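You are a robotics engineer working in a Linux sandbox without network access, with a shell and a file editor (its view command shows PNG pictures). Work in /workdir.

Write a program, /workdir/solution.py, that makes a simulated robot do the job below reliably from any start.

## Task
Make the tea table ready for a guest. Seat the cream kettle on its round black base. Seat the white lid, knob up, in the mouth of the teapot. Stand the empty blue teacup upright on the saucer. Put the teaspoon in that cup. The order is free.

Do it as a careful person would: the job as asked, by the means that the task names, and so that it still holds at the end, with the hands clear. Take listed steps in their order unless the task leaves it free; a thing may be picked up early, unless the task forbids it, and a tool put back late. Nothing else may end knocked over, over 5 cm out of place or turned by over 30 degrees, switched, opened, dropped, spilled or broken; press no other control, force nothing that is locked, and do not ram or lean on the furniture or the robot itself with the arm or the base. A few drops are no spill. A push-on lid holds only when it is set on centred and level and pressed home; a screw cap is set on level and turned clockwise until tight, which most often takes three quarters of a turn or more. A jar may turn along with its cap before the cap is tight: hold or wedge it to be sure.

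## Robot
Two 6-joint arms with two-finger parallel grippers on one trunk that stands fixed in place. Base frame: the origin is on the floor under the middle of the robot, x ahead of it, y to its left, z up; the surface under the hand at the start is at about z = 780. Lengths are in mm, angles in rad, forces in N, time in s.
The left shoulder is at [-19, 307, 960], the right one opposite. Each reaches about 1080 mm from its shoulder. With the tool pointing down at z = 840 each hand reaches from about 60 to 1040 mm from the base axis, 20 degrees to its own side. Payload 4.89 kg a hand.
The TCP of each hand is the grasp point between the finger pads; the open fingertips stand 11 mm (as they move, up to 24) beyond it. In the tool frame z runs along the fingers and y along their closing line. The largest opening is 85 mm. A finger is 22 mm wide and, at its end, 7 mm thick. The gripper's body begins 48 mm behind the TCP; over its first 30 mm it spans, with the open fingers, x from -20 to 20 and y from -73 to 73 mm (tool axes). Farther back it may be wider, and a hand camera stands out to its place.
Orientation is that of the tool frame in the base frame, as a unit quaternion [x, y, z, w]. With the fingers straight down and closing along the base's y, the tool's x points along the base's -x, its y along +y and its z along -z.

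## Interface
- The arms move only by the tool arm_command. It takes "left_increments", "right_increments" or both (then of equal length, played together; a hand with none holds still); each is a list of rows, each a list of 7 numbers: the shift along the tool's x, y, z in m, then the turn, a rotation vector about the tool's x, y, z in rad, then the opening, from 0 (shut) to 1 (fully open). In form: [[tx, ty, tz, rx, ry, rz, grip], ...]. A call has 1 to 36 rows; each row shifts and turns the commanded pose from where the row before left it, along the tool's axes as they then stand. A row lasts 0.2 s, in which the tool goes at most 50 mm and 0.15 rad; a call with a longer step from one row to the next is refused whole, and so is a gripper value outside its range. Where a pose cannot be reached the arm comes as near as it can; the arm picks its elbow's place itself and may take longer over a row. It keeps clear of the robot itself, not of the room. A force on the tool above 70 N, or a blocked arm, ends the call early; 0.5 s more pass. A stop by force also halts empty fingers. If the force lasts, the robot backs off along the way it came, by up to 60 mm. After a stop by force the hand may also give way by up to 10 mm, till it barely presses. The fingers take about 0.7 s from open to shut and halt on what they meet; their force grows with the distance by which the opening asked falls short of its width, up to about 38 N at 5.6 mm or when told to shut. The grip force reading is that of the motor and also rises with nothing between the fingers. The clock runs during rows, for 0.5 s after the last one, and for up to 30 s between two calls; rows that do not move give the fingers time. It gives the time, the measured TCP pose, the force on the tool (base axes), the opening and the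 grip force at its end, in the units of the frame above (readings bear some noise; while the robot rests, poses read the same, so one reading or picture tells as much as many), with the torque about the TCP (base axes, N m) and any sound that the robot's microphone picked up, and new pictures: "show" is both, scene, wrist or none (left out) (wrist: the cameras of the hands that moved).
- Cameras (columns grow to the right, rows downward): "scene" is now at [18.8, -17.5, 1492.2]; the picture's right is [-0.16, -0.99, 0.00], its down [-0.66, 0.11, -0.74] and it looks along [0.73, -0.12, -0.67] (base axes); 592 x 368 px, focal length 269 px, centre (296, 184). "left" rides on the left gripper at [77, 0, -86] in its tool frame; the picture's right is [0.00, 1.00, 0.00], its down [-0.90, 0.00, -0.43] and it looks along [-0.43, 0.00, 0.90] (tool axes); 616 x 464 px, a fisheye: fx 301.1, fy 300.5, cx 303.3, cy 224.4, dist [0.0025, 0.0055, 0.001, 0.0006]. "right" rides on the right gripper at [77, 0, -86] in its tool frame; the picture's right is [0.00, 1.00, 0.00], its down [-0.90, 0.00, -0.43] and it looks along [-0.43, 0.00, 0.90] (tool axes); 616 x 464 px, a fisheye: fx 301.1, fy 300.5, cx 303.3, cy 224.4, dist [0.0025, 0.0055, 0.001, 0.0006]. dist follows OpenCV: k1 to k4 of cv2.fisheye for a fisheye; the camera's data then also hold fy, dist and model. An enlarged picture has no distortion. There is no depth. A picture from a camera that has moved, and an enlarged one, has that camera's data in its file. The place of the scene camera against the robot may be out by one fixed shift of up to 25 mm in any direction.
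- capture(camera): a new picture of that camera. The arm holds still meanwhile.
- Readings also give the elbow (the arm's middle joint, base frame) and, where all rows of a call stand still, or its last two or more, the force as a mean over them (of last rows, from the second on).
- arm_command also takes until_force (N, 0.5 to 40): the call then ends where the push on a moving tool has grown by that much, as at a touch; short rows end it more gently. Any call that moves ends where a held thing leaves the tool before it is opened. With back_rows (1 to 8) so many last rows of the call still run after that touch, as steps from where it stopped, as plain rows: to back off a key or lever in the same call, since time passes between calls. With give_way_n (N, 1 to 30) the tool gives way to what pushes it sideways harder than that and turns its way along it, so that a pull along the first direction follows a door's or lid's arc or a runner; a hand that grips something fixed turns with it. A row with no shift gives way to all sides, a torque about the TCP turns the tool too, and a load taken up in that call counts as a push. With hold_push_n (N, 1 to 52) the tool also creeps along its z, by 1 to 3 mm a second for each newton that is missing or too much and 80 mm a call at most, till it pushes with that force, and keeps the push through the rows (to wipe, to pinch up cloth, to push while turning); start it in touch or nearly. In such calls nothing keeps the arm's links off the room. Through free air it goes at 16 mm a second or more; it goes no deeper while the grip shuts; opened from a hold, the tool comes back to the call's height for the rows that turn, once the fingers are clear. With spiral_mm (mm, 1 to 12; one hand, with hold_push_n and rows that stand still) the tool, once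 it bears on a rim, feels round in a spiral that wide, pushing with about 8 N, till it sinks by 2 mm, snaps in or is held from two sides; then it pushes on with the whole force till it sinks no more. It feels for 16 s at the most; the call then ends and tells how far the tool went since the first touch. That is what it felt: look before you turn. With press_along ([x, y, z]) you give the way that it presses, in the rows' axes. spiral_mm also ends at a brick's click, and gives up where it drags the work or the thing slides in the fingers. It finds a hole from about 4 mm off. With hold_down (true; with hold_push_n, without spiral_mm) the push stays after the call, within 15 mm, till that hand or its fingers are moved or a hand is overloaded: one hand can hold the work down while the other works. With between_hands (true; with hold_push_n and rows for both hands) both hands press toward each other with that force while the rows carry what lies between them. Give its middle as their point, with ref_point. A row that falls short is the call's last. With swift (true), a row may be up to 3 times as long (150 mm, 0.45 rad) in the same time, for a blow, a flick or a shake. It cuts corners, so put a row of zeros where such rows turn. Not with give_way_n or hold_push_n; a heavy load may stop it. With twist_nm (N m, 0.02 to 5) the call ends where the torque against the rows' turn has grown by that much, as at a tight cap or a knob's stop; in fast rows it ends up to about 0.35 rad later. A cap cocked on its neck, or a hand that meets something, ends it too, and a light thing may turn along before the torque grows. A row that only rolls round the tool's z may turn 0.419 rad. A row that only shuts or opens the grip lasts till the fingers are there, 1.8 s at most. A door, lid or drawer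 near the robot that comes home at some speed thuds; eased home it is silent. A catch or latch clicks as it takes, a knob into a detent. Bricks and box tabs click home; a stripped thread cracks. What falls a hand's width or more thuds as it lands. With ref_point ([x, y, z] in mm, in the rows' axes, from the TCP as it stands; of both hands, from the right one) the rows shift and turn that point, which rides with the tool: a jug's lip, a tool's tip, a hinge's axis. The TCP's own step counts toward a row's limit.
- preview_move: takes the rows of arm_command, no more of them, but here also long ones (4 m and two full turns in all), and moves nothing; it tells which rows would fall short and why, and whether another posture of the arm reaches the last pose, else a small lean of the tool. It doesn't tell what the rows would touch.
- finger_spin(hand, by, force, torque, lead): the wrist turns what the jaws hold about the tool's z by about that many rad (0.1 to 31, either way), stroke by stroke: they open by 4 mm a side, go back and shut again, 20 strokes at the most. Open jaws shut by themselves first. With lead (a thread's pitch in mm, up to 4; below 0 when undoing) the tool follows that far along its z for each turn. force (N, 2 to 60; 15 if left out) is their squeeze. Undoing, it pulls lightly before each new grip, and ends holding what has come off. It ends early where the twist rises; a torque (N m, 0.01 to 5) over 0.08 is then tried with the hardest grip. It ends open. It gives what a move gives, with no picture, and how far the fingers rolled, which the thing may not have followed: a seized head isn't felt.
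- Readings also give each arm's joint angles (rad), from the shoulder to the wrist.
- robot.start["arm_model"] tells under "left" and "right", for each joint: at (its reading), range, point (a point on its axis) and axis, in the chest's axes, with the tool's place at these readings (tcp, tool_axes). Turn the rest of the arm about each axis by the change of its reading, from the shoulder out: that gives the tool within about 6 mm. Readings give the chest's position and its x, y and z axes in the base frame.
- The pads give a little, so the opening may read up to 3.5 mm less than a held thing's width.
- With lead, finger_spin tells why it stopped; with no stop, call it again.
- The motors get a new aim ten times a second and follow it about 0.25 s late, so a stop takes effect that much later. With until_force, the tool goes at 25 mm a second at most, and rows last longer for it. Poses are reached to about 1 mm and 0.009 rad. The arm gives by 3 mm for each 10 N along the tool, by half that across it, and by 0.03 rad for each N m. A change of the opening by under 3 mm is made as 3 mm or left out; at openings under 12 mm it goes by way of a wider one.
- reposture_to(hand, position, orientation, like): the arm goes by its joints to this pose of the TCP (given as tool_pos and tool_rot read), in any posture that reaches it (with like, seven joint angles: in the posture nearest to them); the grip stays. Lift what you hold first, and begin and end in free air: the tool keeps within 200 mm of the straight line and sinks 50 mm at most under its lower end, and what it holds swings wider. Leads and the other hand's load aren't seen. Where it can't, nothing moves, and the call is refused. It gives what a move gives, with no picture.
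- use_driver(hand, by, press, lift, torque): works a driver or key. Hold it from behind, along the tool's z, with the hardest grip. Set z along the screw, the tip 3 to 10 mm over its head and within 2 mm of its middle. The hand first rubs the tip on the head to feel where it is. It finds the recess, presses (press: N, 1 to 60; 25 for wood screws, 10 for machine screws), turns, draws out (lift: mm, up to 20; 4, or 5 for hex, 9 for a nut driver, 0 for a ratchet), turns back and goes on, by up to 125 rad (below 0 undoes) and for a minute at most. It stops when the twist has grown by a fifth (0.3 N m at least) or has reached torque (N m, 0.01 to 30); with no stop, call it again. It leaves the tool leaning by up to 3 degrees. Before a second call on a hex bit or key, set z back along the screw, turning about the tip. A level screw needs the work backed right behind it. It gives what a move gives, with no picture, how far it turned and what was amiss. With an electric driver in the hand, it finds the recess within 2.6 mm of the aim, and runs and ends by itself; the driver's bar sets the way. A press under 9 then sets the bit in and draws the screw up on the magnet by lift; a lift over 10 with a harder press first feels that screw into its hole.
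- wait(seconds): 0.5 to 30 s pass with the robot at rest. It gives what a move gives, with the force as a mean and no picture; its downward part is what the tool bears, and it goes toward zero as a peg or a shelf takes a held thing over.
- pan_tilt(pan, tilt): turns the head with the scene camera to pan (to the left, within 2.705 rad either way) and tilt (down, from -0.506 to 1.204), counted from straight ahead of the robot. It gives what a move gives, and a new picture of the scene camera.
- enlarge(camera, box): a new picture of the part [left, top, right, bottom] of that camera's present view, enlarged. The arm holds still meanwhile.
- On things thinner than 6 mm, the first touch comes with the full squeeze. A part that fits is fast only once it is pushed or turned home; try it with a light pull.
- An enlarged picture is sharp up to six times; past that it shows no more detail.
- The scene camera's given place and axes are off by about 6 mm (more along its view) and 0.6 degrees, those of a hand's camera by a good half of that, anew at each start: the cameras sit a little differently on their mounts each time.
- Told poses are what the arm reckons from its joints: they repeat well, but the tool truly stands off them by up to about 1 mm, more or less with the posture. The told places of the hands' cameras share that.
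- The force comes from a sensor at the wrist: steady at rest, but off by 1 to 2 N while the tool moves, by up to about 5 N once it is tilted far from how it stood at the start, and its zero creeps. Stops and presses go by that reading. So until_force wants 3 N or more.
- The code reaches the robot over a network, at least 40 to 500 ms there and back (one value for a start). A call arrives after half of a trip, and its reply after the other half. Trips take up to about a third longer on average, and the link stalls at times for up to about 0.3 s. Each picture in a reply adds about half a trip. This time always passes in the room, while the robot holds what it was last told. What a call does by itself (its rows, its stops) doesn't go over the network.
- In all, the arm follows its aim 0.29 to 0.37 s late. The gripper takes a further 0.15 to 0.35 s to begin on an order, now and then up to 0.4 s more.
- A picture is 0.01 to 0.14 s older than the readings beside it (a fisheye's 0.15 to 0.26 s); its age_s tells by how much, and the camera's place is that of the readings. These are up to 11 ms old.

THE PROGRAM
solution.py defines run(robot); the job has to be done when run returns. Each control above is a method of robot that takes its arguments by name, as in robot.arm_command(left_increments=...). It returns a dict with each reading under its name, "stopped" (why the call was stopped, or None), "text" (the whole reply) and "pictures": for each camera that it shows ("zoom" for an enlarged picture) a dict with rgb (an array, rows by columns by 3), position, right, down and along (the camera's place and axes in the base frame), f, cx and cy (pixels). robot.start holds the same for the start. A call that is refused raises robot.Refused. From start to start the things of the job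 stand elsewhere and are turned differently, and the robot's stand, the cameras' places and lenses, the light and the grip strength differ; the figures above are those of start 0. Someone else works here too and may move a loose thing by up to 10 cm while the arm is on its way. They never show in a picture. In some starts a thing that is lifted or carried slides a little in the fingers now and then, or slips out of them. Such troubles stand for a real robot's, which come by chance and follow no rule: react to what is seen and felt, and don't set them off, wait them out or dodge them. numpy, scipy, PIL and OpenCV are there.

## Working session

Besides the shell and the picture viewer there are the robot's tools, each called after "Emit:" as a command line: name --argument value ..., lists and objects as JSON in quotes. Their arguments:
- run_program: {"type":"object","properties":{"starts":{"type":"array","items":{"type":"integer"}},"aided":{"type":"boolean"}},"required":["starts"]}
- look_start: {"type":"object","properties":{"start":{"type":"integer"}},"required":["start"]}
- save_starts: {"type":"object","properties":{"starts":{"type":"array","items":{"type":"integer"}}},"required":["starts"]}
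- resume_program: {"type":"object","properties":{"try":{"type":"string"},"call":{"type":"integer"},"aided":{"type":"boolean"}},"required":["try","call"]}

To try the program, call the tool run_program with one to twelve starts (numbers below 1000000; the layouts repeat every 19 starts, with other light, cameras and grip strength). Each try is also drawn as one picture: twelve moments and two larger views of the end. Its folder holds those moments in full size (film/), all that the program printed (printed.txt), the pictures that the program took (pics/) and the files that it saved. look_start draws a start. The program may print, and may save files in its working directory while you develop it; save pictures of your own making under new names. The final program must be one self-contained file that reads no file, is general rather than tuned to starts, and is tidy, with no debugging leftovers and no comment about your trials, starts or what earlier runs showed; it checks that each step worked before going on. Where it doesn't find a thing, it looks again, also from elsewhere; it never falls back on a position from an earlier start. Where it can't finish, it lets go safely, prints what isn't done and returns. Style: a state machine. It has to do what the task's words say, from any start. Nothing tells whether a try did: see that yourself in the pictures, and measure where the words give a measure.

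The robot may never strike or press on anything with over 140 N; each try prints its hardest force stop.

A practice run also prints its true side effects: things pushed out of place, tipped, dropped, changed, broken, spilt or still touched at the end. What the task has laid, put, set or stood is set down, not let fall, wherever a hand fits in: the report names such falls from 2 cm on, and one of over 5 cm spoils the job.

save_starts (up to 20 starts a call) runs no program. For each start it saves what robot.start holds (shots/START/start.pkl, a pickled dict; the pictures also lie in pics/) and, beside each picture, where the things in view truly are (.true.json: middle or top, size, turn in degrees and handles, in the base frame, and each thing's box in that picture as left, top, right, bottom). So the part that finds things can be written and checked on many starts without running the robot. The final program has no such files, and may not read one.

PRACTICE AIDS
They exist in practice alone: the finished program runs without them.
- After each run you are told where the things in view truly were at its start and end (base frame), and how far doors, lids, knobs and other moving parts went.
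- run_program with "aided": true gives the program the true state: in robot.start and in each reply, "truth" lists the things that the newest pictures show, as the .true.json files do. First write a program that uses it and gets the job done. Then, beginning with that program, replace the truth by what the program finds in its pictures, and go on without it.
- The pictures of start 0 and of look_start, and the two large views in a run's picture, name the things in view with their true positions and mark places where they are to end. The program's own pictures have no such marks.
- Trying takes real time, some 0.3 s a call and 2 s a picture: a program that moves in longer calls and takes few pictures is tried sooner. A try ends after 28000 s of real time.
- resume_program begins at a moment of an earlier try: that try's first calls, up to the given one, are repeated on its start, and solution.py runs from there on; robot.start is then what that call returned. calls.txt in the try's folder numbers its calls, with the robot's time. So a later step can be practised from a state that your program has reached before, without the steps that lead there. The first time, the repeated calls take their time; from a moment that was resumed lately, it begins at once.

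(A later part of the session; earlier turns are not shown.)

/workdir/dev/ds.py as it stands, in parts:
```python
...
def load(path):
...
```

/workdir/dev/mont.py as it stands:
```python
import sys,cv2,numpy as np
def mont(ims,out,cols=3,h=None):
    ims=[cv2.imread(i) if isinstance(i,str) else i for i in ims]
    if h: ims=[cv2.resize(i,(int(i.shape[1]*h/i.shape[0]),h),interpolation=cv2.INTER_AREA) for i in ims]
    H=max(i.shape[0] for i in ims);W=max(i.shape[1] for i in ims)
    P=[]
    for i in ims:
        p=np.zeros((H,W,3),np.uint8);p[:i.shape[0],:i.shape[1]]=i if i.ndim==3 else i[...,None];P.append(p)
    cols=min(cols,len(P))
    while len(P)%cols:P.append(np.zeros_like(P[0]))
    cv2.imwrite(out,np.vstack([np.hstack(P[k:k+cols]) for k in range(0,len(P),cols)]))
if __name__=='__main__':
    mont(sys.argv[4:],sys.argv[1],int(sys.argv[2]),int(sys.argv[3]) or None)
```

Emit:
run_program --starts '[1,9]' --aided true

```text
start 1: the program ran to its end; ended at 240 s after 126 calls; force stops 0; side effects: clean teacup tipped; spilled 46 ml or g; kettle base was pushed out of place; kettle was dropped, not set down; something was spilt; picture: runs/014_start1/film.png
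truly, at the start (base frame, mm): kettle middle [935.0, -606.0, 938.0], turned -115.0 degrees; kettle base middle [1021.0, -284.0, 851.0], turned -164.0 degrees; teapot lid middle [802.0, -395.0, 860.0], turned 116.0 degrees; teapot middle [780.0, 26.0, 899.0], turned -60.0 degrees; floral teacup middle [663.0, -334.0, 868.0], turned -46.0 degrees; floral saucer middle [467.0, -166.0, 849.0], turned 104.0 degrees; teaspoon middle [723.0, -207.0, 847.0], turned 131.0 degrees; floral teacup middle [510.0, 73.0, 868.0], turned 45.0 degrees; milk jug middle [615.0, 150.0, 890.0], turned 45.0 degrees; Q key middle [419.0, -654.0, 841.0], slid to -0.0 (shut 0.0, open 6.0); A key middle [397.0, -644.0, 833.0], slid to -0.0 (shut 0.0, open 6.0); Z key middle [375.0, -633.0, 825.0], slid to -0.0 (shut 0.0, open 6.0); W key middle [404.0, -669.0, 841.0], slid to -0.0 (shut 0.0, open 6.0); S key middle [382.0, -658.0, 833.0], slid to -0.0 (shut 0.0, open 6.0); X key middle [360.0, -648.0, 825.0], slid to -0.0 (shut 0.0, open 6.0); E key middle [389.0, -684.0, 841.0], slid to -0.0 (shut 0.0, open 6.0)
truly, at the end (base frame, mm): kettle middle [703.0, -258.0, 938.0], turned -98.0 degrees; kettle base middle [1074.0, -213.0, 851.0], turned -172.0 degrees; teapot lid middle [802.0, -395.0, 860.0], turned 116.0 degrees; teapot middle [780.0, 26.0, 899.0], turned -60.0 degrees; floral teacup middle [457.0, -486.0, 807.0], turned -52.0 degrees; floral saucer middle [467.0, -166.0, 849.0], turned 104.0 degrees; teaspoon middle [611.0, -415.0, 839.0], turned 38.0 degrees; kettle lid middle [707.0, -231.0, 1039.0], turned to -0.0 degrees (shut 0.0, open 82.0); floral teacup middle [510.0, 73.0, 868.0], turned 45.0 degrees; milk jug middle [615.0, 150.0, 890.0], turned 45.0 degrees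; floral teacup middle [916.0, -637.0, 1448.0], turned -136.0 degrees; tea tin middle [805.0, -745.0, 1471.0], turned -134.0 degrees; kettle switch middle [604.0, -268.0, 862.0], turned to 0.0 degrees (shut 0.0, open 14.0)
truly, parts that move: Q key slides from 0 (shut) to 6 (open) mm: -0 at the start, -0 to -0 on the way, -0 at the end; A key slides from 0 (shut) to 6 (open) mm: -0 at the start, -0 to -0 on the way, -0 at the end; Z key slides from 0 (shut) to 6 (open) mm: -0 at the start, -0 to -0 on the way, -0 at the end; W key slides from 0 (shut) to 6 (open) mm: -0 at the start, -0 to -0 on the way, -0 at the end; S key slides from 0 (shut) to 6 (open) mm: -0 at the start, -0 to -0 on the way, -0 at the end; X key slides from 0 (shut) to 6 (open) mm: -0 at the start, -0 to -0 on the way, -0 at the end; E key slides from 0 (shut) to 6 (open) mm: -0 at the start, -0 to -0 on the way, -0 at the end; D key slides from 0 (shut) to 6 (open) mm: -0 at the start, -0 to -0 on the way, -0 at the end

start 9: the program ran to its end; ended at 181 s after 84 calls; force stops 0; side effects: none; picture: runs/014_start9/film.png
truly, at the start (base frame, mm): kettle middle [873.0, -472.0, 938.0], turned 43.0 degrees; kettle base middle [1100.0, -289.0, 851.0], turned -45.0 degrees; teapot lid middle [885.0, -235.0, 860.0], turned 137.0 degrees; teapot middle [938.0, -63.0, 899.0], turned 129.0 degrees; floral teacup middle [599.0, -263.0, 868.0], turned -40.0 degrees; floral saucer middle [427.0, -115.0, 849.0], turned 85.0 degrees; teaspoon middle [715.0, -173.0, 847.0], turned -145.0 degrees; floral teacup middle [612.0, 89.0, 868.0], turned 45.0 degrees; kettle lid middle [853.0, -490.0, 1039.0], turned to -0.0 degrees (shut 0.0, open 82.0); Q key middle [419.0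, -654.0, 841.0], slid to -0.0 (shut 0.0, open 6.0); A key middle [397.0, -644.0, 833.0], slid to -0.0 (shut 0.0, open 6.0)
truly, at the end (base frame, mm): kettle middle [1069.0, -281.0, 954.0], turned 165.0 degrees; kettle base middle [1100.0, -289.0, 851.0], turned -45.0 degrees; teapot lid middle [885.0, -235.0, 860.0], turned 137.0 degrees; teapot middle [938.0, -63.0, 899.0], turned 129.0 degrees; floral teacup middle [599.0, -263.0, 868.0], turned -40.0 degrees; floral saucer middle [427.0, -115.0, 849.0], turned 85.0 degrees; teaspoon middle [715.0, -173.0, 847.0], turned -145.0 degrees; floral teacup middle [916.0, -637.0, 1448.0], turned -136.0 degrees; floral teacup middle [612.0, 89.0, 868.0], turned 45.0 degrees; tea tin middle [805.0, -745.0, 1471.0], turned -134.0 degrees
truly, parts that move: kettle lid turns from 0 (shut) to 82 (open) degrees: -0 at the start, -0 to -0 on the way, -0 at the end; Q key slides from 0 (shut) to 6 (open) mm: -0 at the start, -0 to -0 on the way, -0 at the end; A key slides from 0 (shut) to 6 (open) mm: -0 at the start, -0 to -0 on the way, -0 at the end; kettle switch turns from 0 (shut) to 14 (open) degrees: -0 at the start, -0 to -0 on the way, 0 at the end; W key slides from 0 (shut) to 6 (open) mm: -0 at the start, -0 to -0 on the way, -0 at the end; Z key slides from 0 (shut) to 6 (open) mm: -0 at the start, -0 to -0 on the way, -0 at the end; S key slides from 0 (shut) to 6 (open) mm: -0 at the start, -0 to -0 on the way, -0 at the end; E key slides from 0 (shut) to 6 (open) mm: -0 at the start, -0 to -0 on the way, -0 at the end
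```

```bash
cd /workdir && sed -n '/^CHOOSE/,$p' runs/014_start1/log.txt | cut -c1-200; cat runs/014_start1/printed.txt | cut -c1-300
```

```text
CHOOSE  #22 t=36
SURVEY kettle #22 t=36
     #23 [ 586.9  -97.  1198.9] [ 0.5  0.  -0.5] [0.  0.1 0. ] 85.1 TRUE [ 948.3 -577.5] z0 yaw-115 tilt0
     #26 [ 716.1 -256.2 1096.5] [ 0.7  0.4 -0.4] [-0.   0.1  0.1] 85.1 TRUE [ 948.3 -577.5] z0 yaw-115 tilt0
     #29 [ 646.7 -211.9 1123.7] [ 0.8  0.9 -0.1] [-0.1  0.1  0. ] 85.1 TRUE [ 948.3 -577.5] z0 yaw-115 tilt0
     #32 [ 639.9 -307.6 1138. ] [1.2 1.  0. ] [-0.1  0.1  0.1] 85.1 TRUE [ 948.3 -577.5] z0 yaw-115 tilt0
     #35 [ 832.4 -246.1 1208.2] [ 0.3  0.3 -0.4] [-0.  0.  0.] 85.1 TRUE [ 948.3 -577.5] z0 yaw-115 tilt0
     #38 [ 924.  -416.3 1177.8] [0.5 1.3 0.3] [-0.1  0.1  0. ] 85.1 TRUE [ 948.3 -577.5] z0 yaw-115 tilt0
     #41 [ 828.8 -519.1 1217.4] [0.6 0.1 0. ] [0.  0.1 0. ] 85.1 TRUE [ 948.3 -577.5] z0 yaw-115 tilt0
     find kettle 0.53 [ 947.7 -577.5] z0.0 yaw-115 tilt0.0  TRUE [ 948.3 -577.5] z0 yaw-115 tilt0
     fit kettle 0.83 [ 947.6 -577.6] z0.0 yaw-115 tilt0.0 d[-0.1 -0.1  0. ]  TRUE [ 948.3 -577.5] z0 yaw-115 tilt0
     find base 0.93 [1020.5 -284.5] z0.0 yaw0 tilt0.0  TRUE [1021. -284.] z0 yaw-164 tilt0
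     fit base 0.94 [1020.5 -284.5] z0.0 yaw0 tilt0.0 d[-0.  0.  0.]  TRUE [1021. -284.] z0 yaw-164 tilt0
     fit base 0.93 [1020.5 -284.5] z0.0 yaw0 tilt0.0 d[-0.5 -0.3  0. ]  TRUE [1021. -284.] z0 yaw-164 tilt0
     find teapot 0.66 [781.6  22.1] z0.0 yaw-59 tilt0.0  TRUE [781.5  23.4] z0 yaw-60 tilt0
     fit teapot 0.81 [781.6  22. ] z0.0 yaw-59 tilt0.0 d[ 0. -0.  0.]  TRUE [781.5  23.4] z0 yaw-60 tilt0
     fit teapot 0.81 [781.6  22. ] z0.0 yaw-59 tilt0.0 d[-0.1 -0.1  0. ]  TRUE [781.5  23.4] z0 yaw-60 tilt0
     find cup 0.86 [ 654.3 -325.3] z0.0 yaw-46 tilt0.0  TRUE [ 654.4 -325.1] z0 yaw-46 tilt0
     fit cup 0.86 [ 654.3 -325.3] z0.0 yaw-46 tilt0.0 d[-0.  0.  0.]  TRUE [ 654.4 -325.1] z0 yaw-46 tilt0
     fit cup 0.86 [ 654.3 -325.3] z0.0 yaw-46 tilt0.0 d[-0.   0.1  0. ]  TRUE [ 654.4 -325.1] z0 yaw-46 tilt0
     find full cup 0.53 [500.8  64.6] z0.0 yaw0 tilt0.0  
     fit full cup 0.93 [500.8  64.6] z0.0 yaw0 tilt0.0 d[0. 0. 0.]  
     fit full cup 0.92 [500.8  64.6] z0.0 yaw0 tilt0.0 d[0.1 0.5 0. ]  
     find lid 0.95 [ 801.5 -394.6] z0.0 yaw0 tilt0.0  TRUE [ 802. -395.] z0 yaw116 tilt0
     fit lid 0.96 [ 801.5 -394.6] z0.0 yaw0 tilt0.0 d[ 0. -0.  0.]  TRUE [ 802. -395.] z0 yaw116 tilt0
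     fit lid 0.96 [ 801.5 -394.6] z0.0 yaw0 tilt0.0 d[ 0.2 -0.2  0. ]  TRUE [ 802. -395.] z0 yaw116 tilt0
     find saucer 0.77 [ 466.5 -165.8] z0.0 yaw0 tilt0.0  TRUE [ 467. -166.] z0 yaw104 tilt0
     fit saucer 0.94 [ 466.5 -165.8] z0.0 yaw0 tilt0.0 d[-0. -0.  0.]  TRUE [ 467. -166.] z0 yaw104 tilt0
     fit saucer 0.94 [ 466.5 -165.8] z0.0 yaw0 tilt0.0 d[ 0.  -0.1  0. ]  TRUE [ 467. -166.] z0 yaw104 tilt0
     find spoon 0.93 [ 690.8 -169.8] z0.0 yaw-49 tilt0.0  TRUE [ 691.5 -170.8] z0 yaw-49 tilt0
     fit spoon 0.96 [ 690.8 -169.7] z0.0 yaw-49 tilt0.0 d[-0.  0.  0.]  TRUE [ 691.5 -170.8] z0 yaw-49 tilt0
     fit spoon 0.96 [ 690.8 -169.8] z0.0 yaw-49 tilt0.0 d[0.3 0.1 0. ]  TRUE [ 691.5 -170.8] z0 yaw-49 tilt0
CHOOSE kettle #43 t=76
LOOK kettle #43 t=76
     #44 [ 954.8 -294.4 1107.3] [ 0.8  0.2 -0.1] [0.  0.1 0. ] 85.1 TRUE [ 948.3 -577.5] z0 yaw-115 tilt0
     find base 0.95 [1020.  -284.5] z0.0 yaw0 tilt0.0  TRUE [1021. -284.] z0 yaw-164 tilt0
     fit base 0.95 [1020.  -284.5] z0.0 yaw0 tilt0.0 d[-0. -0.  0.]  TRUE [1021. -284.] z0 yaw-164 tilt0
     fit base 0.94 [1020.  -284.5] z0.0 yaw0 tilt0.0 d[-0.5  0.1  0. ]  TRUE [1021. -284.] z0 yaw-164 tilt0
     #47 [ 779.8 -565.7 1269.8] [1.3 1.3 0. ] [-0.1  0.2 -0.1] 85.1 TRUE [ 948.3 -577.5] z0 yaw-115 tilt0
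     find kettle 0.57 [ 947.2 -577.8] z0.0 yaw-115 tilt0.0  TRUE [ 948.3 -577.5] z0 yaw-115 tilt0
     fit kettle 0.86 [ 947.2 -577.8] z0.0 yaw-115 tilt0.0 d[-0.1 -0.   0. ]  TRUE [ 948.3 -577.5] z0 yaw-115 tilt0
     fit kettle 0.86 [ 947.2 -577.8] z0.0 yaw-115 tilt0.0 d[-0.4 -0.1  0. ]  TRUE [ 948.3 -577.5] z0 yaw-115 tilt0
     fit lid 0.99 [ 801.  -395.2] z0.0 yaw0 tilt0.0 d[-0.5 -0.6  0. ]  TRUE [ 802. -395.] z0 yaw116 tilt0
TURN kettle #49 t=89
     #50 [ 780.  -565.5 1269.7] [ 1.1  0.9 -0.3] [-0.1  0.1 -0.1] 51.2 TRUE [ 948.3 -577.5] z0 yaw-115 tilt0
     #50 opening 51: w 51.2 ff 0 F [1.1 1.1 0. ]->[ 1.1  0.9 -0.3] tool [ 780.  -565.5 1269.7]
     #51 [ 875.9 -648.5 1082.9] [1.6 2.1 1.3] [-0.2  0.3 -0.2] 51.2 TRUE [ 948.3 -577.5] z0 yaw-115 tilt0
     fit kettle 0.88 [ 948.1 -578.2] z0.0 yaw-115 tilt0.0 d[ 1.  -0.4  0. ]  TRUE [ 948.3 -577.5] z0 yaw-115 tilt0
     #54 [ 903.3 -661.4 1029.4] [0.6 2.5 0.2] [-0.3  0.1 -0.2] 51.2 TRUE [ 948.3 -577.5] z0 yaw-115 tilt0
     #55 [ 903.4 -660.6 1030.5] [0.8 1.8 0.8] [-0.2  0.1 -0.1] 51.2 TRUE [ 948.3 -577.5] z0 yaw-115 tilt0
     #56 [ 902.1 -661.2 1030.5] [-0.4  2.1  0.5] [-0.2 -0.  -0.1] 51.2 TRUE [ 948.3 -577.5] z0 yaw-115 tilt0
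     #57 [ 902.1 -661.  1030.4] [-0.5  2.7  0.4] [-0.1  0.3 -0.3] 25.6 TRUE [ 948.3 -578.5] z0 yaw-115 tilt0
     #57 opening 0: w 25.6 ff 29 F [-0.4  2.1  0.5]->[-0.5  2.7  0.4] tool [ 902.1 -661.  1030.4]
     #58 [ 830.5 -534.  1030.4] [-5.7 -0.8  0.2] [ 0.  -0.  -0.1] 25.3 TRUE [ 923.5 -536.9] z0 yaw-178 tilt0
     #59 [ 838.6 -494.8 1030.5] [-3.  -1.   1.2] [0.1 0.2 0. ] 25.3 TRUE [ 926.4 -525.2] z0 yaw165 tilt0
     #60 [ 839.8 -494.9 1030.2] [ 0.5 -0.1  0.2] [-0.   0.1 -0.1] 50.9 TRUE [ 926.4 -525.2] z0 yaw165 tilt0
     #60 opening 51: w 50.9 ff 0 F [-3.  -1.   1.2]->[ 0.5 -0.1  0.2] tool [ 839.8 -494.9 1030.2]
     #61 [ 848.6 -466.9 1082.3] [ 0.5  0.  -0.7] [-0.1  0.1 -0.1] 50.9 TRUE [ 926.4 -525.2] z0 yaw165 tilt0
CHOOSE kettle #61 t=120
LOOK kettle #61 t=120
     #62 [ 955.  -294.5 1108.2] [ 0.6  0.2 -0.5] [-0.   0.1  0. ] 50.9 TRUE [ 926.4 -525.2] z0 yaw165 tilt0
     find base 0.95 [1020.2 -284.6] z0.0 yaw0 tilt0.0  TRUE [1021. -284.] z0 yaw-164 tilt0
     fit base 0.95 [1020.2 -284.6] z0.0 yaw0 tilt0.0 d[ 0. -0.  0.]  TRUE [1021. -284.] z0 yaw-164 tilt0
     fit base 0.96 [1020.2 -284.6] z0.0 yaw0 tilt0.0 d[ 0.2 -0.1  0. ]  TRUE [1021. -284.] z0 yaw-164 tilt0
     #65 [ 789.1 -501.9 1282.6] [ 0.5  1.3 -0.2] [-0.2  0.1 -0. ] 50.9 TRUE [ 926.4 -525.2] z0 yaw165 tilt0
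     find kettle 0.65 [ 926.6 -524.5] z0.0 yaw165 tilt0.0  TRUE [ 926.4 -525.2] z0 yaw165 tilt0
     fit kettle 0.87 [ 926.6 -524.5] z0.0 yaw166 tilt0.0 d[-0.  0.  0.]  TRUE [ 926.4 -525.2] z0 yaw165 tilt0
     fit kettle 0.86 [ 926.6 -524.6] z0.0 yaw165 tilt0.0 d[1.6 6.8 0. ]  TRUE [ 926.4 -525.2] z0 yaw165 tilt0
     fit lid 0.98 [ 801.1 -394.8] z0.0 yaw0 tilt0.0 d[0.2 0.4 0. ]  TRUE [ 802. -395.] z0 yaw116 tilt0
APPROACH kettle #67 t=128
     #68 [ 789.3 -501.5 1282.6] [ 0.6  1.  -0.3] [-0.1  0.1 -0. ] 50.9 TRUE [ 926.4 -525.2] z0 yaw165 tilt0
     #68 opening 51: w 50.9 ff 0 F [0.7 1.1 0. ]->[ 0.6  1.  -0.3] tool [ 789.3 -501.5 1282.6]
     #69 [ 659.5 -381.4 1290.2] [1.7 2.8 1.1] [-0.1  0.1 -0.3] 50.9 TRUE [ 926.4 -525.2] z0 yaw165 tilt0
     #71 [ 736.2 -476.  1004.2] [2.6 3.6 2.3] [ 0.1  0.2 -0.6] 50.9 TRUE [ 926.4 -525.2] z0 yaw165 tilt0
     fit kettle 0.75 [ 925.3 -524.2] z0.0 yaw165 tilt0.0 d[-1.3  0.3  0. ]  TRUE [ 926.4 -525.2] z0 yaw165 tilt0
GRASP kettle #73 t=141
     #74 [ 838.3 -502.   994.6] [1.7 4.3 1.8] [ 0.1  0.1 -0.6] 50.9 TRUE [ 926.4 -525.2] z0 yaw165 tilt0
     #75 [ 837.4 -502.   995.5] [2.1 3.3 2. ] [ 0.1  0.2 -0.5] 50.9 TRUE [ 926.4 -525.2] z0 yaw165 tilt0
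     #76 [ 837.4 -501.1  994.8] [2.3 2.5 2. ] [ 0.1  0.2 -0.4] 50.9 TRUE [ 926.4 -525.2] z0 yaw165 tilt0
     #77 [ 837.3 -501.   994.6] [2.  3.4 2.1] [ 0.1  0.3 -0.5] 21.1 TRUE [ 926.4 -525.2] z0 yaw165 tilt0
     #77 opening 0: w 21.1 ff 20 F [2.3 2.5 2. ]->[2.  3.4 2.1] tool [ 837.3 -501.   994.6]
     #78 [ 838.3 -500.4 1028.5] [  1.3   3.3 -12.3] [ 0.3  1.  -0.5] 21.6 TRUE(nose down) [ 907.  -518.6] z24 yaw165 tilt8.0
     loose kettle 0.90 [ 907.1 -517.8] z22.0 yaw165 tilt7.9 d[-16.9   5.8 -10.7]  TRUE(nose down) [ 906.  -518.6] z23 yaw165 tilt8.0
CARRY kettle #80 t=156
     #81 [ 927.5 -261.8 1034.1] [-5.6 -2.6  0.1] [-0.4  1.4 -1.1] 25.3 TRUE(nose down) [ 948.6 -294.7] z26 yaw148 tilt23.3
ALIGN kettle #81 t=160
     loose kettle 0.35 [ 988.7 -291.7] z21.5 yaw163 tilt12.7 d[-23.2  -0.7 -15.1]  TRUE(nose down) [ 948.6 -294.7] z26 yaw148 tilt23.3
align: the kettle is not seen in the fingers
RECOVER kettle #83 t=162
PARK kettle #84 t=163
     #85 stopped: stopped in row 4 (right hand):  [[-0.3, 1.2, 1.1]]
     #85 [ 926.  -260.4 1031.4] [-0.3  1.2  1.1] [-0.1  0.5 -1. ] 24.3 TRUE(nose down) [ 948.3 -294.6] z24 yaw147 tilt22.3
     #86 [ 924.9 -260.1 1030.6] [-3.6  1.4  1.8] [-0.1  0.6 -0.9] 24.3 TRUE(nose down) [ 947.8 -294.8] z24 yaw146 tilt22.0
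     #87 [ 923.3 -258.9 1029.5] [-1.   5.8 -2.7] [ 0.4  0.3 -0.6] 51.2 TRUE(nose down) [ 945.8 -310.7] z22 yaw140 tilt17.2
     #87 opening 51: w 51.2 ff 0 F [-3.6  1.4  1.8]->[-1.   5.8 -2.7] tool [ 923.3 -258.9 1029.5]
     #88 stopped: stopped in row 5 (right hand):  [[0.3, 4.9, -4.1]]
     #88 [ 913.4 -255.5 1027.3] [ 0.3  4.9 -4.1] [ 0.3  0.1 -0.6] 51.2 TRUE(nose down) [ 942.  -310.5] z20 yaw139 tilt14.9
park: the fingers caught on something as they left
RECOVER kettle #88 t=172
CHOOSE kettle #89 t=173
LOOK kettle #89 t=173
     #90 [ 658.8 -381.6 1288.4] [  2.3   1.7 -13.2] [ 0.4  0.5 -0.1] 50.9 TRUE(nose down) [ 672.9 -397.9] z254 yaw143 tilt26.3
     #92 [ 926.1 -297.5 1159.9] [0.5 0.  0. ] [0.  0.1 0. ] 51.2 TRUE [ 707.4 -226.8] z0 yaw-98 tilt0
     find base 0.73 [1072.9 -212.7] z0.0 yaw0 tilt0.0  TRUE [1074. -213.] z0 yaw-172 tilt0
     fit base 0.92 [1072.9 -213.1] z0.0 yaw0 tilt0.0 d[ 0.  -0.4  0. ]  TRUE [1074. -213.] z0 yaw-172 tilt0
     fit base 0.17 [1023.4 -290.6] z0.0 yaw0 tilt0.0 d[ 3.2 -6.1  0. ]  TRUE [1074. -213.] z0 yaw-172 tilt0
     #95 [ 846.  -293.9 1304.9] [1.4 0.7 0.6] [-0.1  0.2 -0. ] 51.2 TRUE [ 707.4 -226.8] z0 yaw-98 tilt0
     find kettle 0.20 [ 910.6 -231.7] z0.0 yaw-29 tilt0.0  TRUE [ 707.4 -226.8] z0 yaw-98 tilt0
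     fit kettle 0.32 [1006.  -293.3] z0.0 yaw163 tilt0.0 d[-3.6 -3.1  0. ]  TRUE [ 707.4 -226.8] z0 yaw-98 tilt0
     #98 [ 861.9 -371.2 1295.9] [0.9 0.5 0.6] [-0.1  0.1  0.1] 51.2 TRUE [ 707.4 -226.8] z0 yaw-98 tilt0
     find kettle 0.20 [ 931.  -282.1] z0.0 yaw-11 tilt0.0  TRUE [ 707.4 -226.8] z0 yaw-98 tilt0
     fit kettle 0.30 [1013.3 -289.3] z0.0 yaw164 tilt0.0 d[3.7 0.8 0. ]  TRUE [ 707.4 -226.8] z0 yaw-98 tilt0
     #101 [ 836.9 -215.3 1297.6] [ 0.   1.6 -0.1] [-0.2 -0.  -0.1] 51.2 TRUE [ 707.4 -226.8] z0 yaw-98 tilt0
     find kettle 0.15 [ 972.4 -159. ] z0.0 yaw-68 tilt0.0  TRUE [ 707.4 -226.8] z0 yaw-98 tilt0
     fit kettle 0.23 [1010.5 -287.7] z0.0 yaw165 tilt0.0 d[0.9 2.5 0. ]  TRUE [ 707.4 -226.8] z0 yaw-98 tilt0
look: the kettle is not near its last place
RECOVER kettle #103 t=197
CHOOSE kettle #104 t=199
SURVEY kettle #104 t=199
     #105 [ 547.6  -43.1 1199.6] [0.5 0.5 0.2] [-0.1  0.1  0. ] 51.2 TRUE [ 707.4 -226.8] z0 yaw-98 tilt0
     #108 [ 633.2 -196.6 1094.8] [0.9 1.  0.5] [-0.1  0.1  0. ] 51.2 TRUE [ 707.4 -226.8] z0 yaw-98 tilt0
     #111 [ 668.8 -104.7 1124.8] [0.1 0.7 0. ] [-0.1  0.  -0.1] 51.2 TRUE [ 707.4 -226.8] z0 yaw-98 tilt0
     #114 [ 583.9 -149.3 1137.6] [1.  1.4 0.2] [-0.1  0.1 -0.1] 51.2 TRUE [ 707.4 -226.8] z0 yaw-98 tilt0
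     #117 [ 801.6 -140.3 1207.3] [0.5 0.3 0.1] [-0.   0.1 -0. ] 51.2 TRUE [ 707.4 -226.8] z0 yaw-98 tilt0
     #120 [ 905.5 -242.3 1178.1] [0.4 1.8 0.9] [-0.2  0.1 -0.1] 51.2 TRUE [ 707.4 -226.8] z0 yaw-98 tilt0
     #123 [ 834.9 -448.3 1216.9] [ 0.2  0.7 -0.2] [-0.1  0.  -0. ] 51.2 TRUE [ 707.4 -226.8] z0 yaw-98 tilt0
     find kettle 0.65 [ 707.  -226.9] z0.0 yaw-98 tilt0.0  TRUE [ 707.4 -226.8] z0 yaw-98 tilt0
     loose kettle 0.89 [ 707.3 -227.2] z-0.6 yaw-98 tilt0.1 d[ 0.3 -0.3 -0.6]  TRUE [ 707.4 -226.8] z0 yaw-98 tilt0
     fit kettle 0.27 [1012.1 -291. ] z0.0 yaw163 tilt0.0 d[ 2.5 -0.8  0. ]  TRUE [ 707.4 -226.8] z0 yaw-98 tilt0
     find base 0.68 [1073.2 -211.9] z0.0 yaw0 tilt0.0  TRUE [1074. -213.] z0 yaw-172 tilt0
     fit base 0.94 [1073.2 -212. ] z0.0 yaw0 tilt0.0 d[-0. -0.  0.]  TRUE [1074. -213.] z0 yaw-172 tilt0
     fit base 0.95 [1073.2 -211.9] z0.0 yaw0 tilt0.0 d[0.3 1.1 0. ]  TRUE [1074. -213.] z0 yaw-172 tilt0
     find teapot 0.65 [781.3  22.1] z0.0 yaw-59 tilt0.0  TRUE [781.5  23.4] z0 yaw-60 tilt0
     fit teapot 0.84 [781.3  22.1] z0.0 yaw-59 tilt0.0 d[-0.  0.  0.]  TRUE [781.5  23.4] z0 yaw-60 tilt0
     fit teapot 0.84 [781.4  22.1] z0.0 yaw-59 tilt0.0 d[-0.2  0.1  0. ]  TRUE [781.5  23.4] z0 yaw-60 tilt0
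     find cup 0.14 [ 623.5 -227.2] z0.0 yaw24 tilt0.0  TRUE [ 449.4 -476.2] z-102 yaw-52 tilt58
     fit cup 0.33 [ 656.7 -322.8] z0.0 yaw-47 tilt0.0 d[2.4 2.4 0. ]  TRUE [ 449.4 -476.2] z-102 yaw-52 tilt58
     find full cup 0.65 [500.6  64.1] z0.0 yaw0 tilt0.0  
     fit full cup 0.90 [500.7  64.1] z0.0 yaw0 tilt0.0 d[0. 0. 0.]  
     fit full cup 0.90 [500.6  64.1] z0.0 yaw0 tilt0.0 d[-0.1 -0.5  0. ]  
     find lid 0.52 [610.7 144.1] z0.0 yaw0 tilt0.0  TRUE [ 802. -395.] z0 yaw116 tilt0
     fit lid 0.64 [610.6 144. ] z0.0 yaw0 tilt0.0 d[-0.1 -0.1  0. ]  TRUE [ 802. -395.] z0 yaw116 tilt0
     fit lid 0.91 [ 801.5 -394.6] z0.0 yaw0 tilt0.0 d[0.3 0.3 0. ]  TRUE [ 802. -395.] z0 yaw116 tilt0
     find saucer 0.76 [ 466.3 -165.6] z0.0 yaw0 tilt0.0  TRUE [ 467. -166.] z0 yaw104 tilt0
     fit saucer 0.92 [ 466.3 -165.6] z0.0 yaw0 tilt0.0 d[-0.  0.  0.]  TRUE [ 467. -166.] z0 yaw104 tilt0
     fit saucer 0.92 [ 466.3 -165.6] z0.0 yaw0 tilt0.0 d[-0.2  0.2  0. ]  TRUE [ 467. -166.] z0 yaw104 tilt0
     find spoon 0.60 [ 649.3 -386.4] z0.0 yaw-154 tilt0.0  TRUE [ 648.8 -385.4] z-26 yaw-142 tilt21
     fit spoon 0.85 [ 649.4 -386.5] z0.0 yaw-154 tilt0.0 d[ 0.1 -0.1  0. ]  TRUE [ 648.8 -385.4] z-26 yaw-142 tilt21
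     fit spoon 0.00 [ 690.8 -169.8] z0.0 yaw-49 tilt0.0 d[0. 0. 0.]  TRUE [ 648.8 -385.4] z-26 yaw-142 tilt21
CHOOSE kettle #125 t=231
INSPECT kettle #125 t=231
FINISH kettle #125 t=231
     #126 [ 658.6 -380.5 1289.9] [2.5 3.  1.4] [-0.1  0.2 -0.3] 51.2 TRUE [ 707.4 -226.8] z0 yaw-98 tilt0
Not done: the kettle on its base.
```

View /workdir/runs/014_start1/film.png

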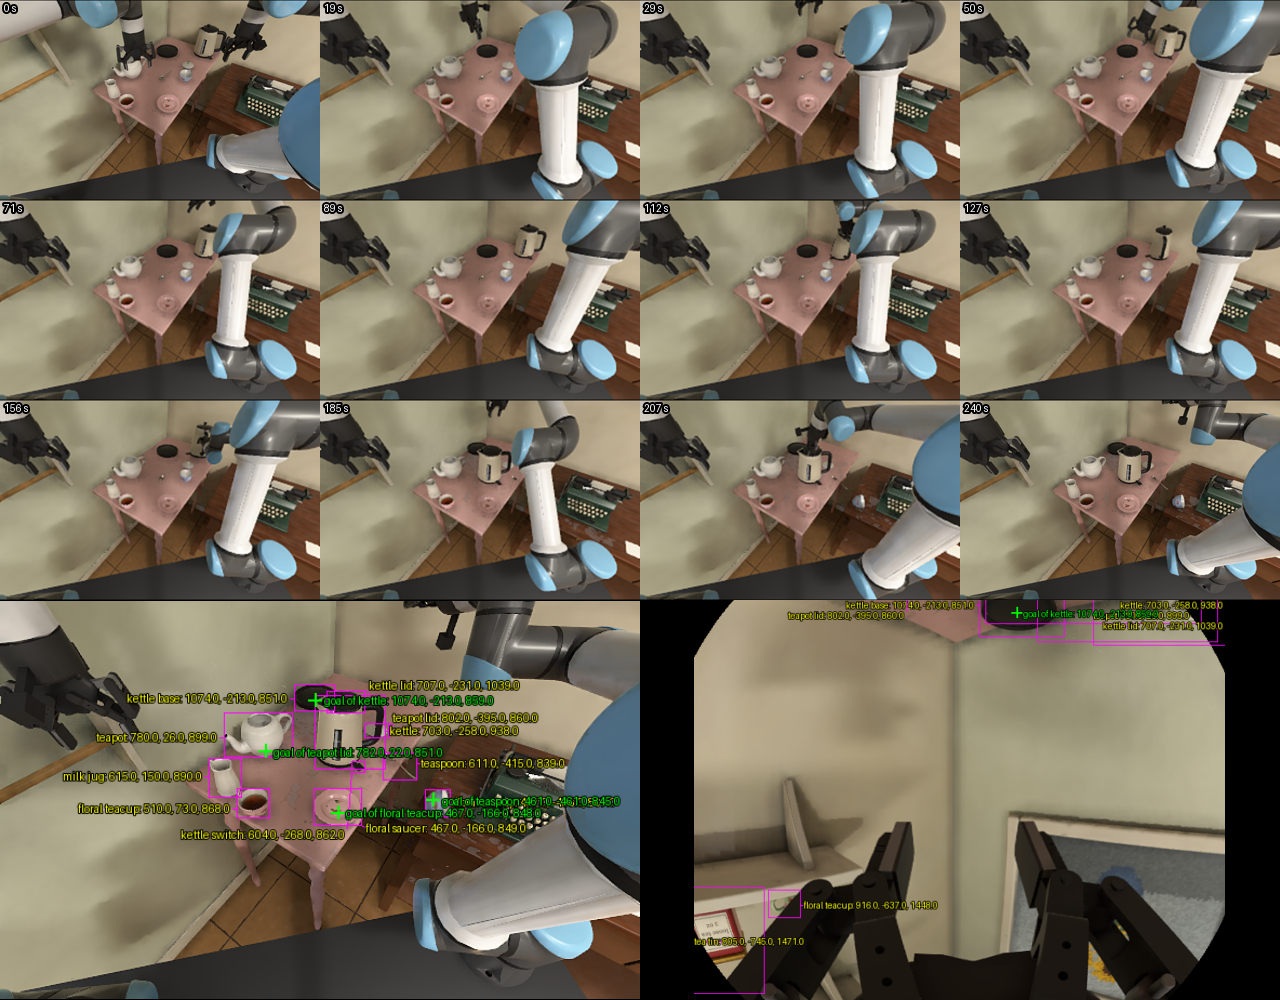

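```bash
cd /workdir && sed -n '/^TURN/,$p' runs/014_start9/log.txt | cut -c1-170; grep -n "" runs/014_start1/calls.txt | sed -n '76,92p' | cut -c1-200; cat dev/ktest.py | head -70
```

```text
TURN kettle #28 t=52
     #29 [ 795.7 -476.7 1295.2] [0.4 0.2 0.9] [-0.   0.1 -0. ] 51.2 TRUE [ 850.  -493.5] z0 yaw43 tilt0
     #29 opening 51: w 51.2 ff 0 F [0.6 0.  1. ]->[0.4 0.2 0.9] tool [ 795.7 -476.7 1295.2]
     #30 [ 902.5 -445.8 1087.9] [ 0.3 -0.4  1.3] [0.  0.1 0. ] 51.2 TRUE [ 850.  -493.5] z0 yaw43 tilt0
     fit kettle 0.74 [ 851.1 -492.7] z0.0 yaw43 tilt0.0 d[-0.6 -0.2  0. ]  TRUE [ 850.  -493.5] z0 yaw43 tilt0
     #33 [ 916.2 -429.9 1030. ] [ 0.1 -0.4  1.5] [-0.   0.1  0. ] 51.2 TRUE [ 850.  -493.5] z0 yaw43 tilt0
     #34 [ 916.8 -431.3 1031. ] [ 0.1 -0.3  1. ] [-0.   0.1  0. ] 51.2 TRUE [ 850.  -493.5] z0 yaw43 tilt0
     #35 [ 916.8 -431.  1031.5] [ 0.4 -0.1  1.5] [-0.   0.1  0. ] 51.2 TRUE [ 850.  -493.5] z0 yaw43 tilt0
     #36 [ 916.7 -430.8 1031.7] [-0.7  1.3  2.1] [0.  0.4 0. ] 24.0 TRUE [ 851.  -492.5] z0 yaw43 tilt0
     #36 opening 0: w 24.0 ff 33 F [ 0.4 -0.1  1.5]->[-0.7  1.3  2.1] tool [ 916.7 -430.8 1031.7]
     #37 [ 902.6 -335.7 1030.9] [3.9 3.4 1.4] [ 0.2 -0.1  0.1] 24.0 TRUE [ 888.1 -425.1] z0 yaw81 tilt0
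     #38 [ 768.5 -398.9 1029.9] [-2.2  0.9 -3.2] [-0.  -0.1 -0.2] 24.0 TRUE [ 846.  -446.2] z0 yaw149 tilt0
     #39 [ 753.8 -434.1 1030. ] [-2.9  0.  -3.8] [ 0.3 -0.2 -0.1] 24.0 TRUE [ 841.4 -457.2] z0 yaw165 tilt0
     #40 [ 753.8 -434.4 1030. ] [ 0.1 -0.2 -0.3] [0.1 0.  0. ] 51.5 TRUE [ 841.6 -456.6] z0 yaw166 tilt0
     #40 opening 51: w 51.5 ff 0 F [-2.9  0.  -3.8]->[ 0.1 -0.2 -0.3] tool [ 753.8 -434.4 1030. ]
     #41 [ 773.7 -438.9 1086.8] [-0.5 -0.6 -0.4] [ 0.1 -0.1 -0. ] 51.5 TRUE [ 841.6 -456.6] z0 yaw166 tilt0
CHOOSE kettle #41 t=93
LOOK kettle #41 t=93
     #42 [ 984.6 -303.  1088.4] [0.5 0.2 1.3] [-0.1  0.2 -0. ] 51.5 TRUE [ 841.6 -456.6] z0 yaw166 tilt0
     find base 0.87 [1099.7 -288.5] z0.0 yaw0 tilt0.0  TRUE [1100. -289.] z0 yaw-45 tilt0
     fit base 0.97 [1099.7 -288.5] z0.0 yaw0 tilt0.0 d[-0.  0.  0.]  TRUE [1100. -289.] z0 yaw-45 tilt0
     fit base 0.97 [1099.6 -288.5] z0.0 yaw0 tilt0.0 d[-0.1  0.3  0. ]  TRUE [1100. -289.] z0 yaw-45 tilt0
     #45 [ 771.8 -438.2 1300.8] [0.2 0.  0.9] [ 0.   0.1 -0. ] 51.5 TRUE [ 841.6 -456.6] z0 yaw166 tilt0
     find kettle 0.70 [ 842.  -456.9] z0.0 yaw166 tilt0.0  TRUE [ 841.6 -456.6] z0 yaw166 tilt0
     fit kettle 0.91 [ 841.9 -456.9] z0.0 yaw166 tilt0.0 d[-0.1  0.   0. ]  TRUE [ 841.6 -456.6] z0 yaw166 tilt0
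     fit kettle 0.92 [ 841.9 -456.9] z0.0 yaw166 tilt0.0 d[ 1.  -0.7  0. ]  TRUE [ 841.6 -456.6] z0 yaw166 tilt0
     fit cup 0.86 [ 590.8 -255.3] z0.0 yaw-40 tilt0.0 d[-0.1 -0.1  0. ]  TRUE [ 589.5 -255. ] z0 yaw-40 tilt0
     fit lid 0.97 [ 885.3 -234.8] z0.0 yaw0 tilt0.0 d[-0.3 -0.2  0. ]  TRUE [ 885. -235.] z0 yaw137 tilt0
     fit spoon 1.00 [ 676.4 -201.3] z0.0 yaw35 tilt0.0 d[-0.2 -0.2  0. ]  TRUE [ 675.7 -200.5] z0 yaw35 tilt0
APPROACH kettle #47 t=102
     #48 [ 771.9 -437.9 1300.3] [0.4 0.6 1.2] [-0.1  0.1 -0. ] 51.5 TRUE [ 841.6 -456.6] z0 yaw166 tilt0
     #48 opening 51: w 51.5 ff 0 F [0.5 0.4 1. ]->[0.4 0.6 1.2] tool [ 771.9 -437.9 1300.3]
     #49 [ 658.5 -381.1 1290.2] [ 0.7 -0.1  1.7] [-0.1  0.3 -0. ] 51.5 TRUE [ 841.6 -456.6] z0 yaw166 tilt0
     #51 [ 652.7 -408.8 1004.6] [0.2 0.1 1.1] [-0.1  0.2 -0.1] 51.5 TRUE [ 841.6 -456.6] z0 yaw166 tilt0
     fit kettle 0.79 [ 839.8 -456.4] z0.0 yaw166 tilt0.0 d[-2.1  0.5  0. ]  TRUE [ 841.6 -456.6] z0 yaw166 tilt0
GRASP kettle #53 t=116
     #54 [ 753.2 -434.4  995.1] [ 0.6 -0.1  1.7] [-0.1  0.3 -0. ] 51.5 TRUE [ 841.6 -456.6] z0 yaw166 tilt0
     #55 [ 752.5 -434.3  995.2] [ 0.6 -0.3  2.2] [-0.   0.3 -0. ] 51.5 TRUE [ 841.6 -456.6] z0 yaw166 tilt0
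     #56 [ 752.5 -434.2  995.3] [0.4 0.2 2.6] [0.  0.5 0. ] 21.6 TRUE [ 841.6 -456.6] z0 yaw166 tilt0
     #56 opening 0: w 21.6 ff 23 F [ 0.6 -0.3  2.2]->[0.4 0.2 2.6] tool [ 752.5 -434.2  995.3]
     #57 [ 752.4 -434.6 1029.9] [  0.   -0.1 -12.6] [ 0.2  1.2 -0. ] 21.6 TRUE(nose down) [ 837.4 -456.1] z32 yaw166 tilt1.3
     loose kettle 0.93 [ 835. -455.] z30.6 yaw166 tilt2.1 d[-4.3  1.8 -3.8]  TRUE(nose down) [ 837.4 -456.1] z32 yaw166 tilt1.3
CARRY kettle #59 t=131
     #60 [1011.3 -265.3 1037.4] [ -0.2  -0.6 -12.3] [0.2 1.2 0.1] 21.6 TRUE(nose down) [1099.1 -288.8] z42 yaw165 tilt0.8
ALIGN kettle #60 t=136
     loose kettle 0.92 [1099.4 -289.3] z41.0 yaw165 tilt0.3 d[-0.1 -0.4 -0.2]  TRUE(nose down) [1098.7 -288.7] z41 yaw165 tilt1.1
     #63 [1012.2 -265.1 1036.2] [  0.   -0.4 -12.2] [0.2 1.2 0. ] 21.6 TRUE(nose down) [1100.1 -288.8] z41 yaw165 tilt0.8
SET_DOWN kettle #63 t=139
     #64 [1012.5 -264.9 1023.2] [  0.1  -0.1 -12.3] [ 0.2  1.2 -0. ] 21.6 TRUE(nose down) [1099.5 -288.9] z28 yaw165 tilt0.5
     #65 [1011.7 -264.8 1022.5] [  0.4   0.  -12. ] [0.2 1.2 0. ] 21.6 TRUE(nose down) [1099.5 -287.9] z27 yaw165 tilt0.5
     #66 [1012.2 -265.8 1021.6] [  0.3  -0.2 -12.3] [ 0.2  1.2 -0. ] 21.6 TRUE(nose down) [1099.1 -288.8] z26 yaw165 tilt0.8
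     #67 stopped: stopped in row 13 (right hand):  [[0.9, 0.6, -4.7]]
     #67 [1010.6 -265.2 1011.3] [ 0.9  0.6 -4.7] [0.2 1.1 0. ] 21.6 TRUE(nose down) [1097.2 -288.6] z16 yaw165 tilt1.3
     #68 [1010.8 -265.2 1011.3] [-1.5  0.2  4.4] [0.3 1.2 0.1] 21.6 TRUE(nose down) [1097.7 -288.7] z16 yaw165 tilt1.1
     loose kettle 0.92 [1099.2 -288.3] z15.8 yaw165 tilt0.3 d[-0.3  0.3  0.3]  TRUE(nose down) [1097.2 -288.6] z16 yaw165 tilt1.3
RELEASE kettle #70 t=149
     #71 [1009.8 -265.3 1010.4] [ 0.5 -0.4  1. ] [-0.1  0.1  0. ] 51.5 TRUE [1099.4 -289.2] z16 yaw165 tilt0
     #71 opening 51: w 51.5 ff 0 F [-1.6  0.5  5.1]->[ 0.5 -0.4  1. ] tool [1009.8 -265.3 1010.4]
     #72 [ 912.6 -238.5 1013.1] [ 0.1 -0.5  1.2] [-0.   0.2  0. ] 51.5 TRUE [1099.4 -289.2] z16 yaw165 tilt0
CHECK kettle #72 t=158
     #73 [ 659.1 -381.7 1289.2] [0.6 0.1 1.7] [-0.1  0.3 -0.1] 51.5 TRUE [1099.4 -289.2] z16 yaw165 tilt0
     #75 [ 898.7 -296.1 1270.4] [-0.1  0.7  1.3] [-0.1  0.1 -0.1] 51.5 TRUE [1099.4 -289.2] z16 yaw165 tilt0
     loose kettle 0.82 [1092.1 -288.7] z14.7 yaw165 tilt2.7 d[-7.1 -0.4 -1.1]  TRUE [1099.4 -289.2] z16 yaw165 tilt0
     fit base 0.79 [1102.5 -287.8] z0.0 yaw0 tilt0.0 d[2.8 0.7 0. ]  TRUE [1100. -289.] z0 yaw-45 tilt0
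     #78 [ 920.3 -389.5 1259.8] [0.1 0.2 1.4] [-0.1  0.1 -0. ] 51.5 TRUE [1099.4 -289.2] z16 yaw165 tilt0
     loose kettle 0.85 [1098.1 -289.7] z15.0 yaw165 tilt0.6 d[ 6.  -1.   0.3]  TRUE [1099.4 -289.2] z16 yaw165 tilt0
     fit base 0.77 [1102.2 -287.4] z0.0 yaw0 tilt0.0 d[-0.3  0.4  0. ]  TRUE [1100. -289.] z0 yaw-45 tilt0
CHOOSE kettle #80 t=174
INSPECT kettle #80 t=174
CHECK kettle #80 t=174
     #81 [ 899.  -298.  1268.9] [0.6 0.  1.2] [-0.   0.2 -0. ] 51.5 TRUE [1099.4 -289.2] z16 yaw165 tilt0
     loose kettle 0.83 [1097.9 -289.5] z14.4 yaw165 tilt0.6 d[-0.3  0.2 -0.6]  TRUE [1099.4 -289.2] z16 yaw165 tilt0
     fit base 0.71 [1102.3 -287.7] z0.0 yaw0 tilt0.0 d[ 0.1 -0.3  0. ]  TRUE [1100. -289.] z0 yaw-45 tilt0
FINISH kettle #83 t=178
     #84 [ 658.7 -381.  1291.4] [0.3 0.2 1.9] [-0.1  0.3 -0.1] 51.5 TRUE [1099.4 -289.2] z16 yaw165 tilt0
76:76 149.8 s arm_command
77:77 151.6 s arm_command
78:78 154.4 s arm_command
79:79 155.6 s wait
80:80 155.7 s enlarge
81:81 160.4 s arm_command
82:82 161.6 s wait
83:83 161.7 s enlarge
84:84 163.4 s wait
85:85 166.4 s arm_command
86:86 167.8 s arm_command
87:87 170.2 s arm_command
88:88 171.8 s arm_command
89:89 173.0 s wait
90:90 176.2 s arm_command
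91:91 181.2 s reposture_to
92:92 184.3 s arm_command
import sys; sys.path.insert(0,'/workdir/dev')
from lib import *
np.set_printoptions(precision=2,suppress=True,linewidth=150)
def run_tests(robot,tests,lift=50,flip=False):
    L=Arm(robot,'left');A=Arm(robot,'right')
    L.move([450,150,1150],tool_frame(-.8,.8))
    L.move(*look_pose([900,-510,980],-.95,1.0,600,0,.25))
    A.last=L.last
    def kettle(tag=''):
        cam=robot.start['pictures']['scene']
        u,v=project(cam,[np.array([930,-520,960.])])[0]
        r=robot.enlarge(camera='scene',box=[int(u-70),int(v-50),int(u+70),int(v+45)])
        k=truths(r)['kettle']
        if tag: print('   kettle',tag,k['centre'],k['yaw'],'TILT',k['tilt'],k['foot_top_z'])
        h=heading(np.radians(k['yaw']))
        return np.array([*k['centre'][:2],840.])-34*h,h
    def test(name,rz,lean,swing=0,roll=0,spin=0,grip=.6,hold=0,back=90,side=0):
        o,h=kettle()
        p=o+rz[0]*h+rz[1]*UP+side*np.cross(UP,h)
        az=np.arctan2(-h[1],-h[0])
        R=tool_frame(az,np.radians(lean),np.radians(spin))
        R=rot(UP*np.radians(swing))@rot(h*np.radians(roll))@R
        q,e=A.kin.ik(p,R,A.q,100);print('==',name,rz,lean,swing,roll,spin,q,round(e,1))
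        if e>1: return
        A.move(p-back*R[:,2]+40*UP,R,grip)
        A.move(p-back*R[:,2],R,grip)
        A.move(p,R,step=15);A.wait();F0,T0=A.get('contact_force'),A.get('torque')
        def info(t): print('  ',t,'dp',A.p-p,'F',A.get('contact_force')-F0,'T',A.get('torque')-T0,'w',A.get('width'),'ff',A.get('finger_force'))
        A.set_grip(hold,2);A.wait();info('shut')
        robot.capture(camera='right')
        A.move(A.p+lift*UP,step=5);A.wait(2);info('lift')
        kettle('up');robot.capture(camera='right')
        robot.enlarge(camera='left',box=[218,60,398,240])
        A.move(p,R,step=5);A.wait()
        A.set_grip(grip,3)
        A.move(p-back*R[:,2],R,grip,step=20)
        A.move(A.p+40*UP)
    if flip:
        p=np.array([700,-480,1150.]);R=tool_frame(0,1.57,np.pi)
        q,e=A.kin.ik(p,R,[-.3,0,1.5,.3,-1.57,0],100);print(q,e)
        A.last=robot.reposture_to(hand='right',position=list(p),orientation=list(Rot.from_matrix(R).as_quat()),like=[*q[:2],0,*q[2:]]);A.info('flip');print(A.q)
    else: A.move([700,-480,1150],tool_frame(0,.6,0))
    for t in tests: test(**t)
    return L,A
```

```bash
cd /workdir && python3 - <<'E'
import sys; sys.path.insert(0,'dev')
from ds import *
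d=pickle.load(open('runs/014_start1/log.pkl','rb'))
sel=[p for p in d['pics'] if p['n'] in (73,80,83)]
print([ (p['n'],p['truth'].get('base',{}).get('centre')) for p in d['pics'][-16:]])
cv2.imwrite('/tmp/v1.png',np.hstack([cv2.resize(p['data']['rgb'][...,::-1],(616,616)) for p in sel]))
E
```

```text
[(64, [1021.0, -284.0, 851.0]), (67, [1021.0, -284.0, 851.0]), (73, [1021.0, -284.0, 851.0]), (80, [1021.0, -284.0, 851.0]), (83, [1072.0, -210.0, 851.0]), (94, [1074.0, -213.0, 851.0]), (97, [1074.0, -213.0, 851.0]), (100, [1074.0, -213.0, 851.0]), (103, [1074.0, -213.0, 851.0]), (107, [1074.0, -213.0, 851.0]), (110, [1074.0, -213.0, 851.0]), (113, [1074.0, -213.0, 851.0]), (116, [1074.0, -213.0, 851.0]), (119, [1074.0, -213.0, 851.0]), (122, [1074.0, -213.0, 851.0]), (125, [1074.0, -213.0, 851.0])]
```

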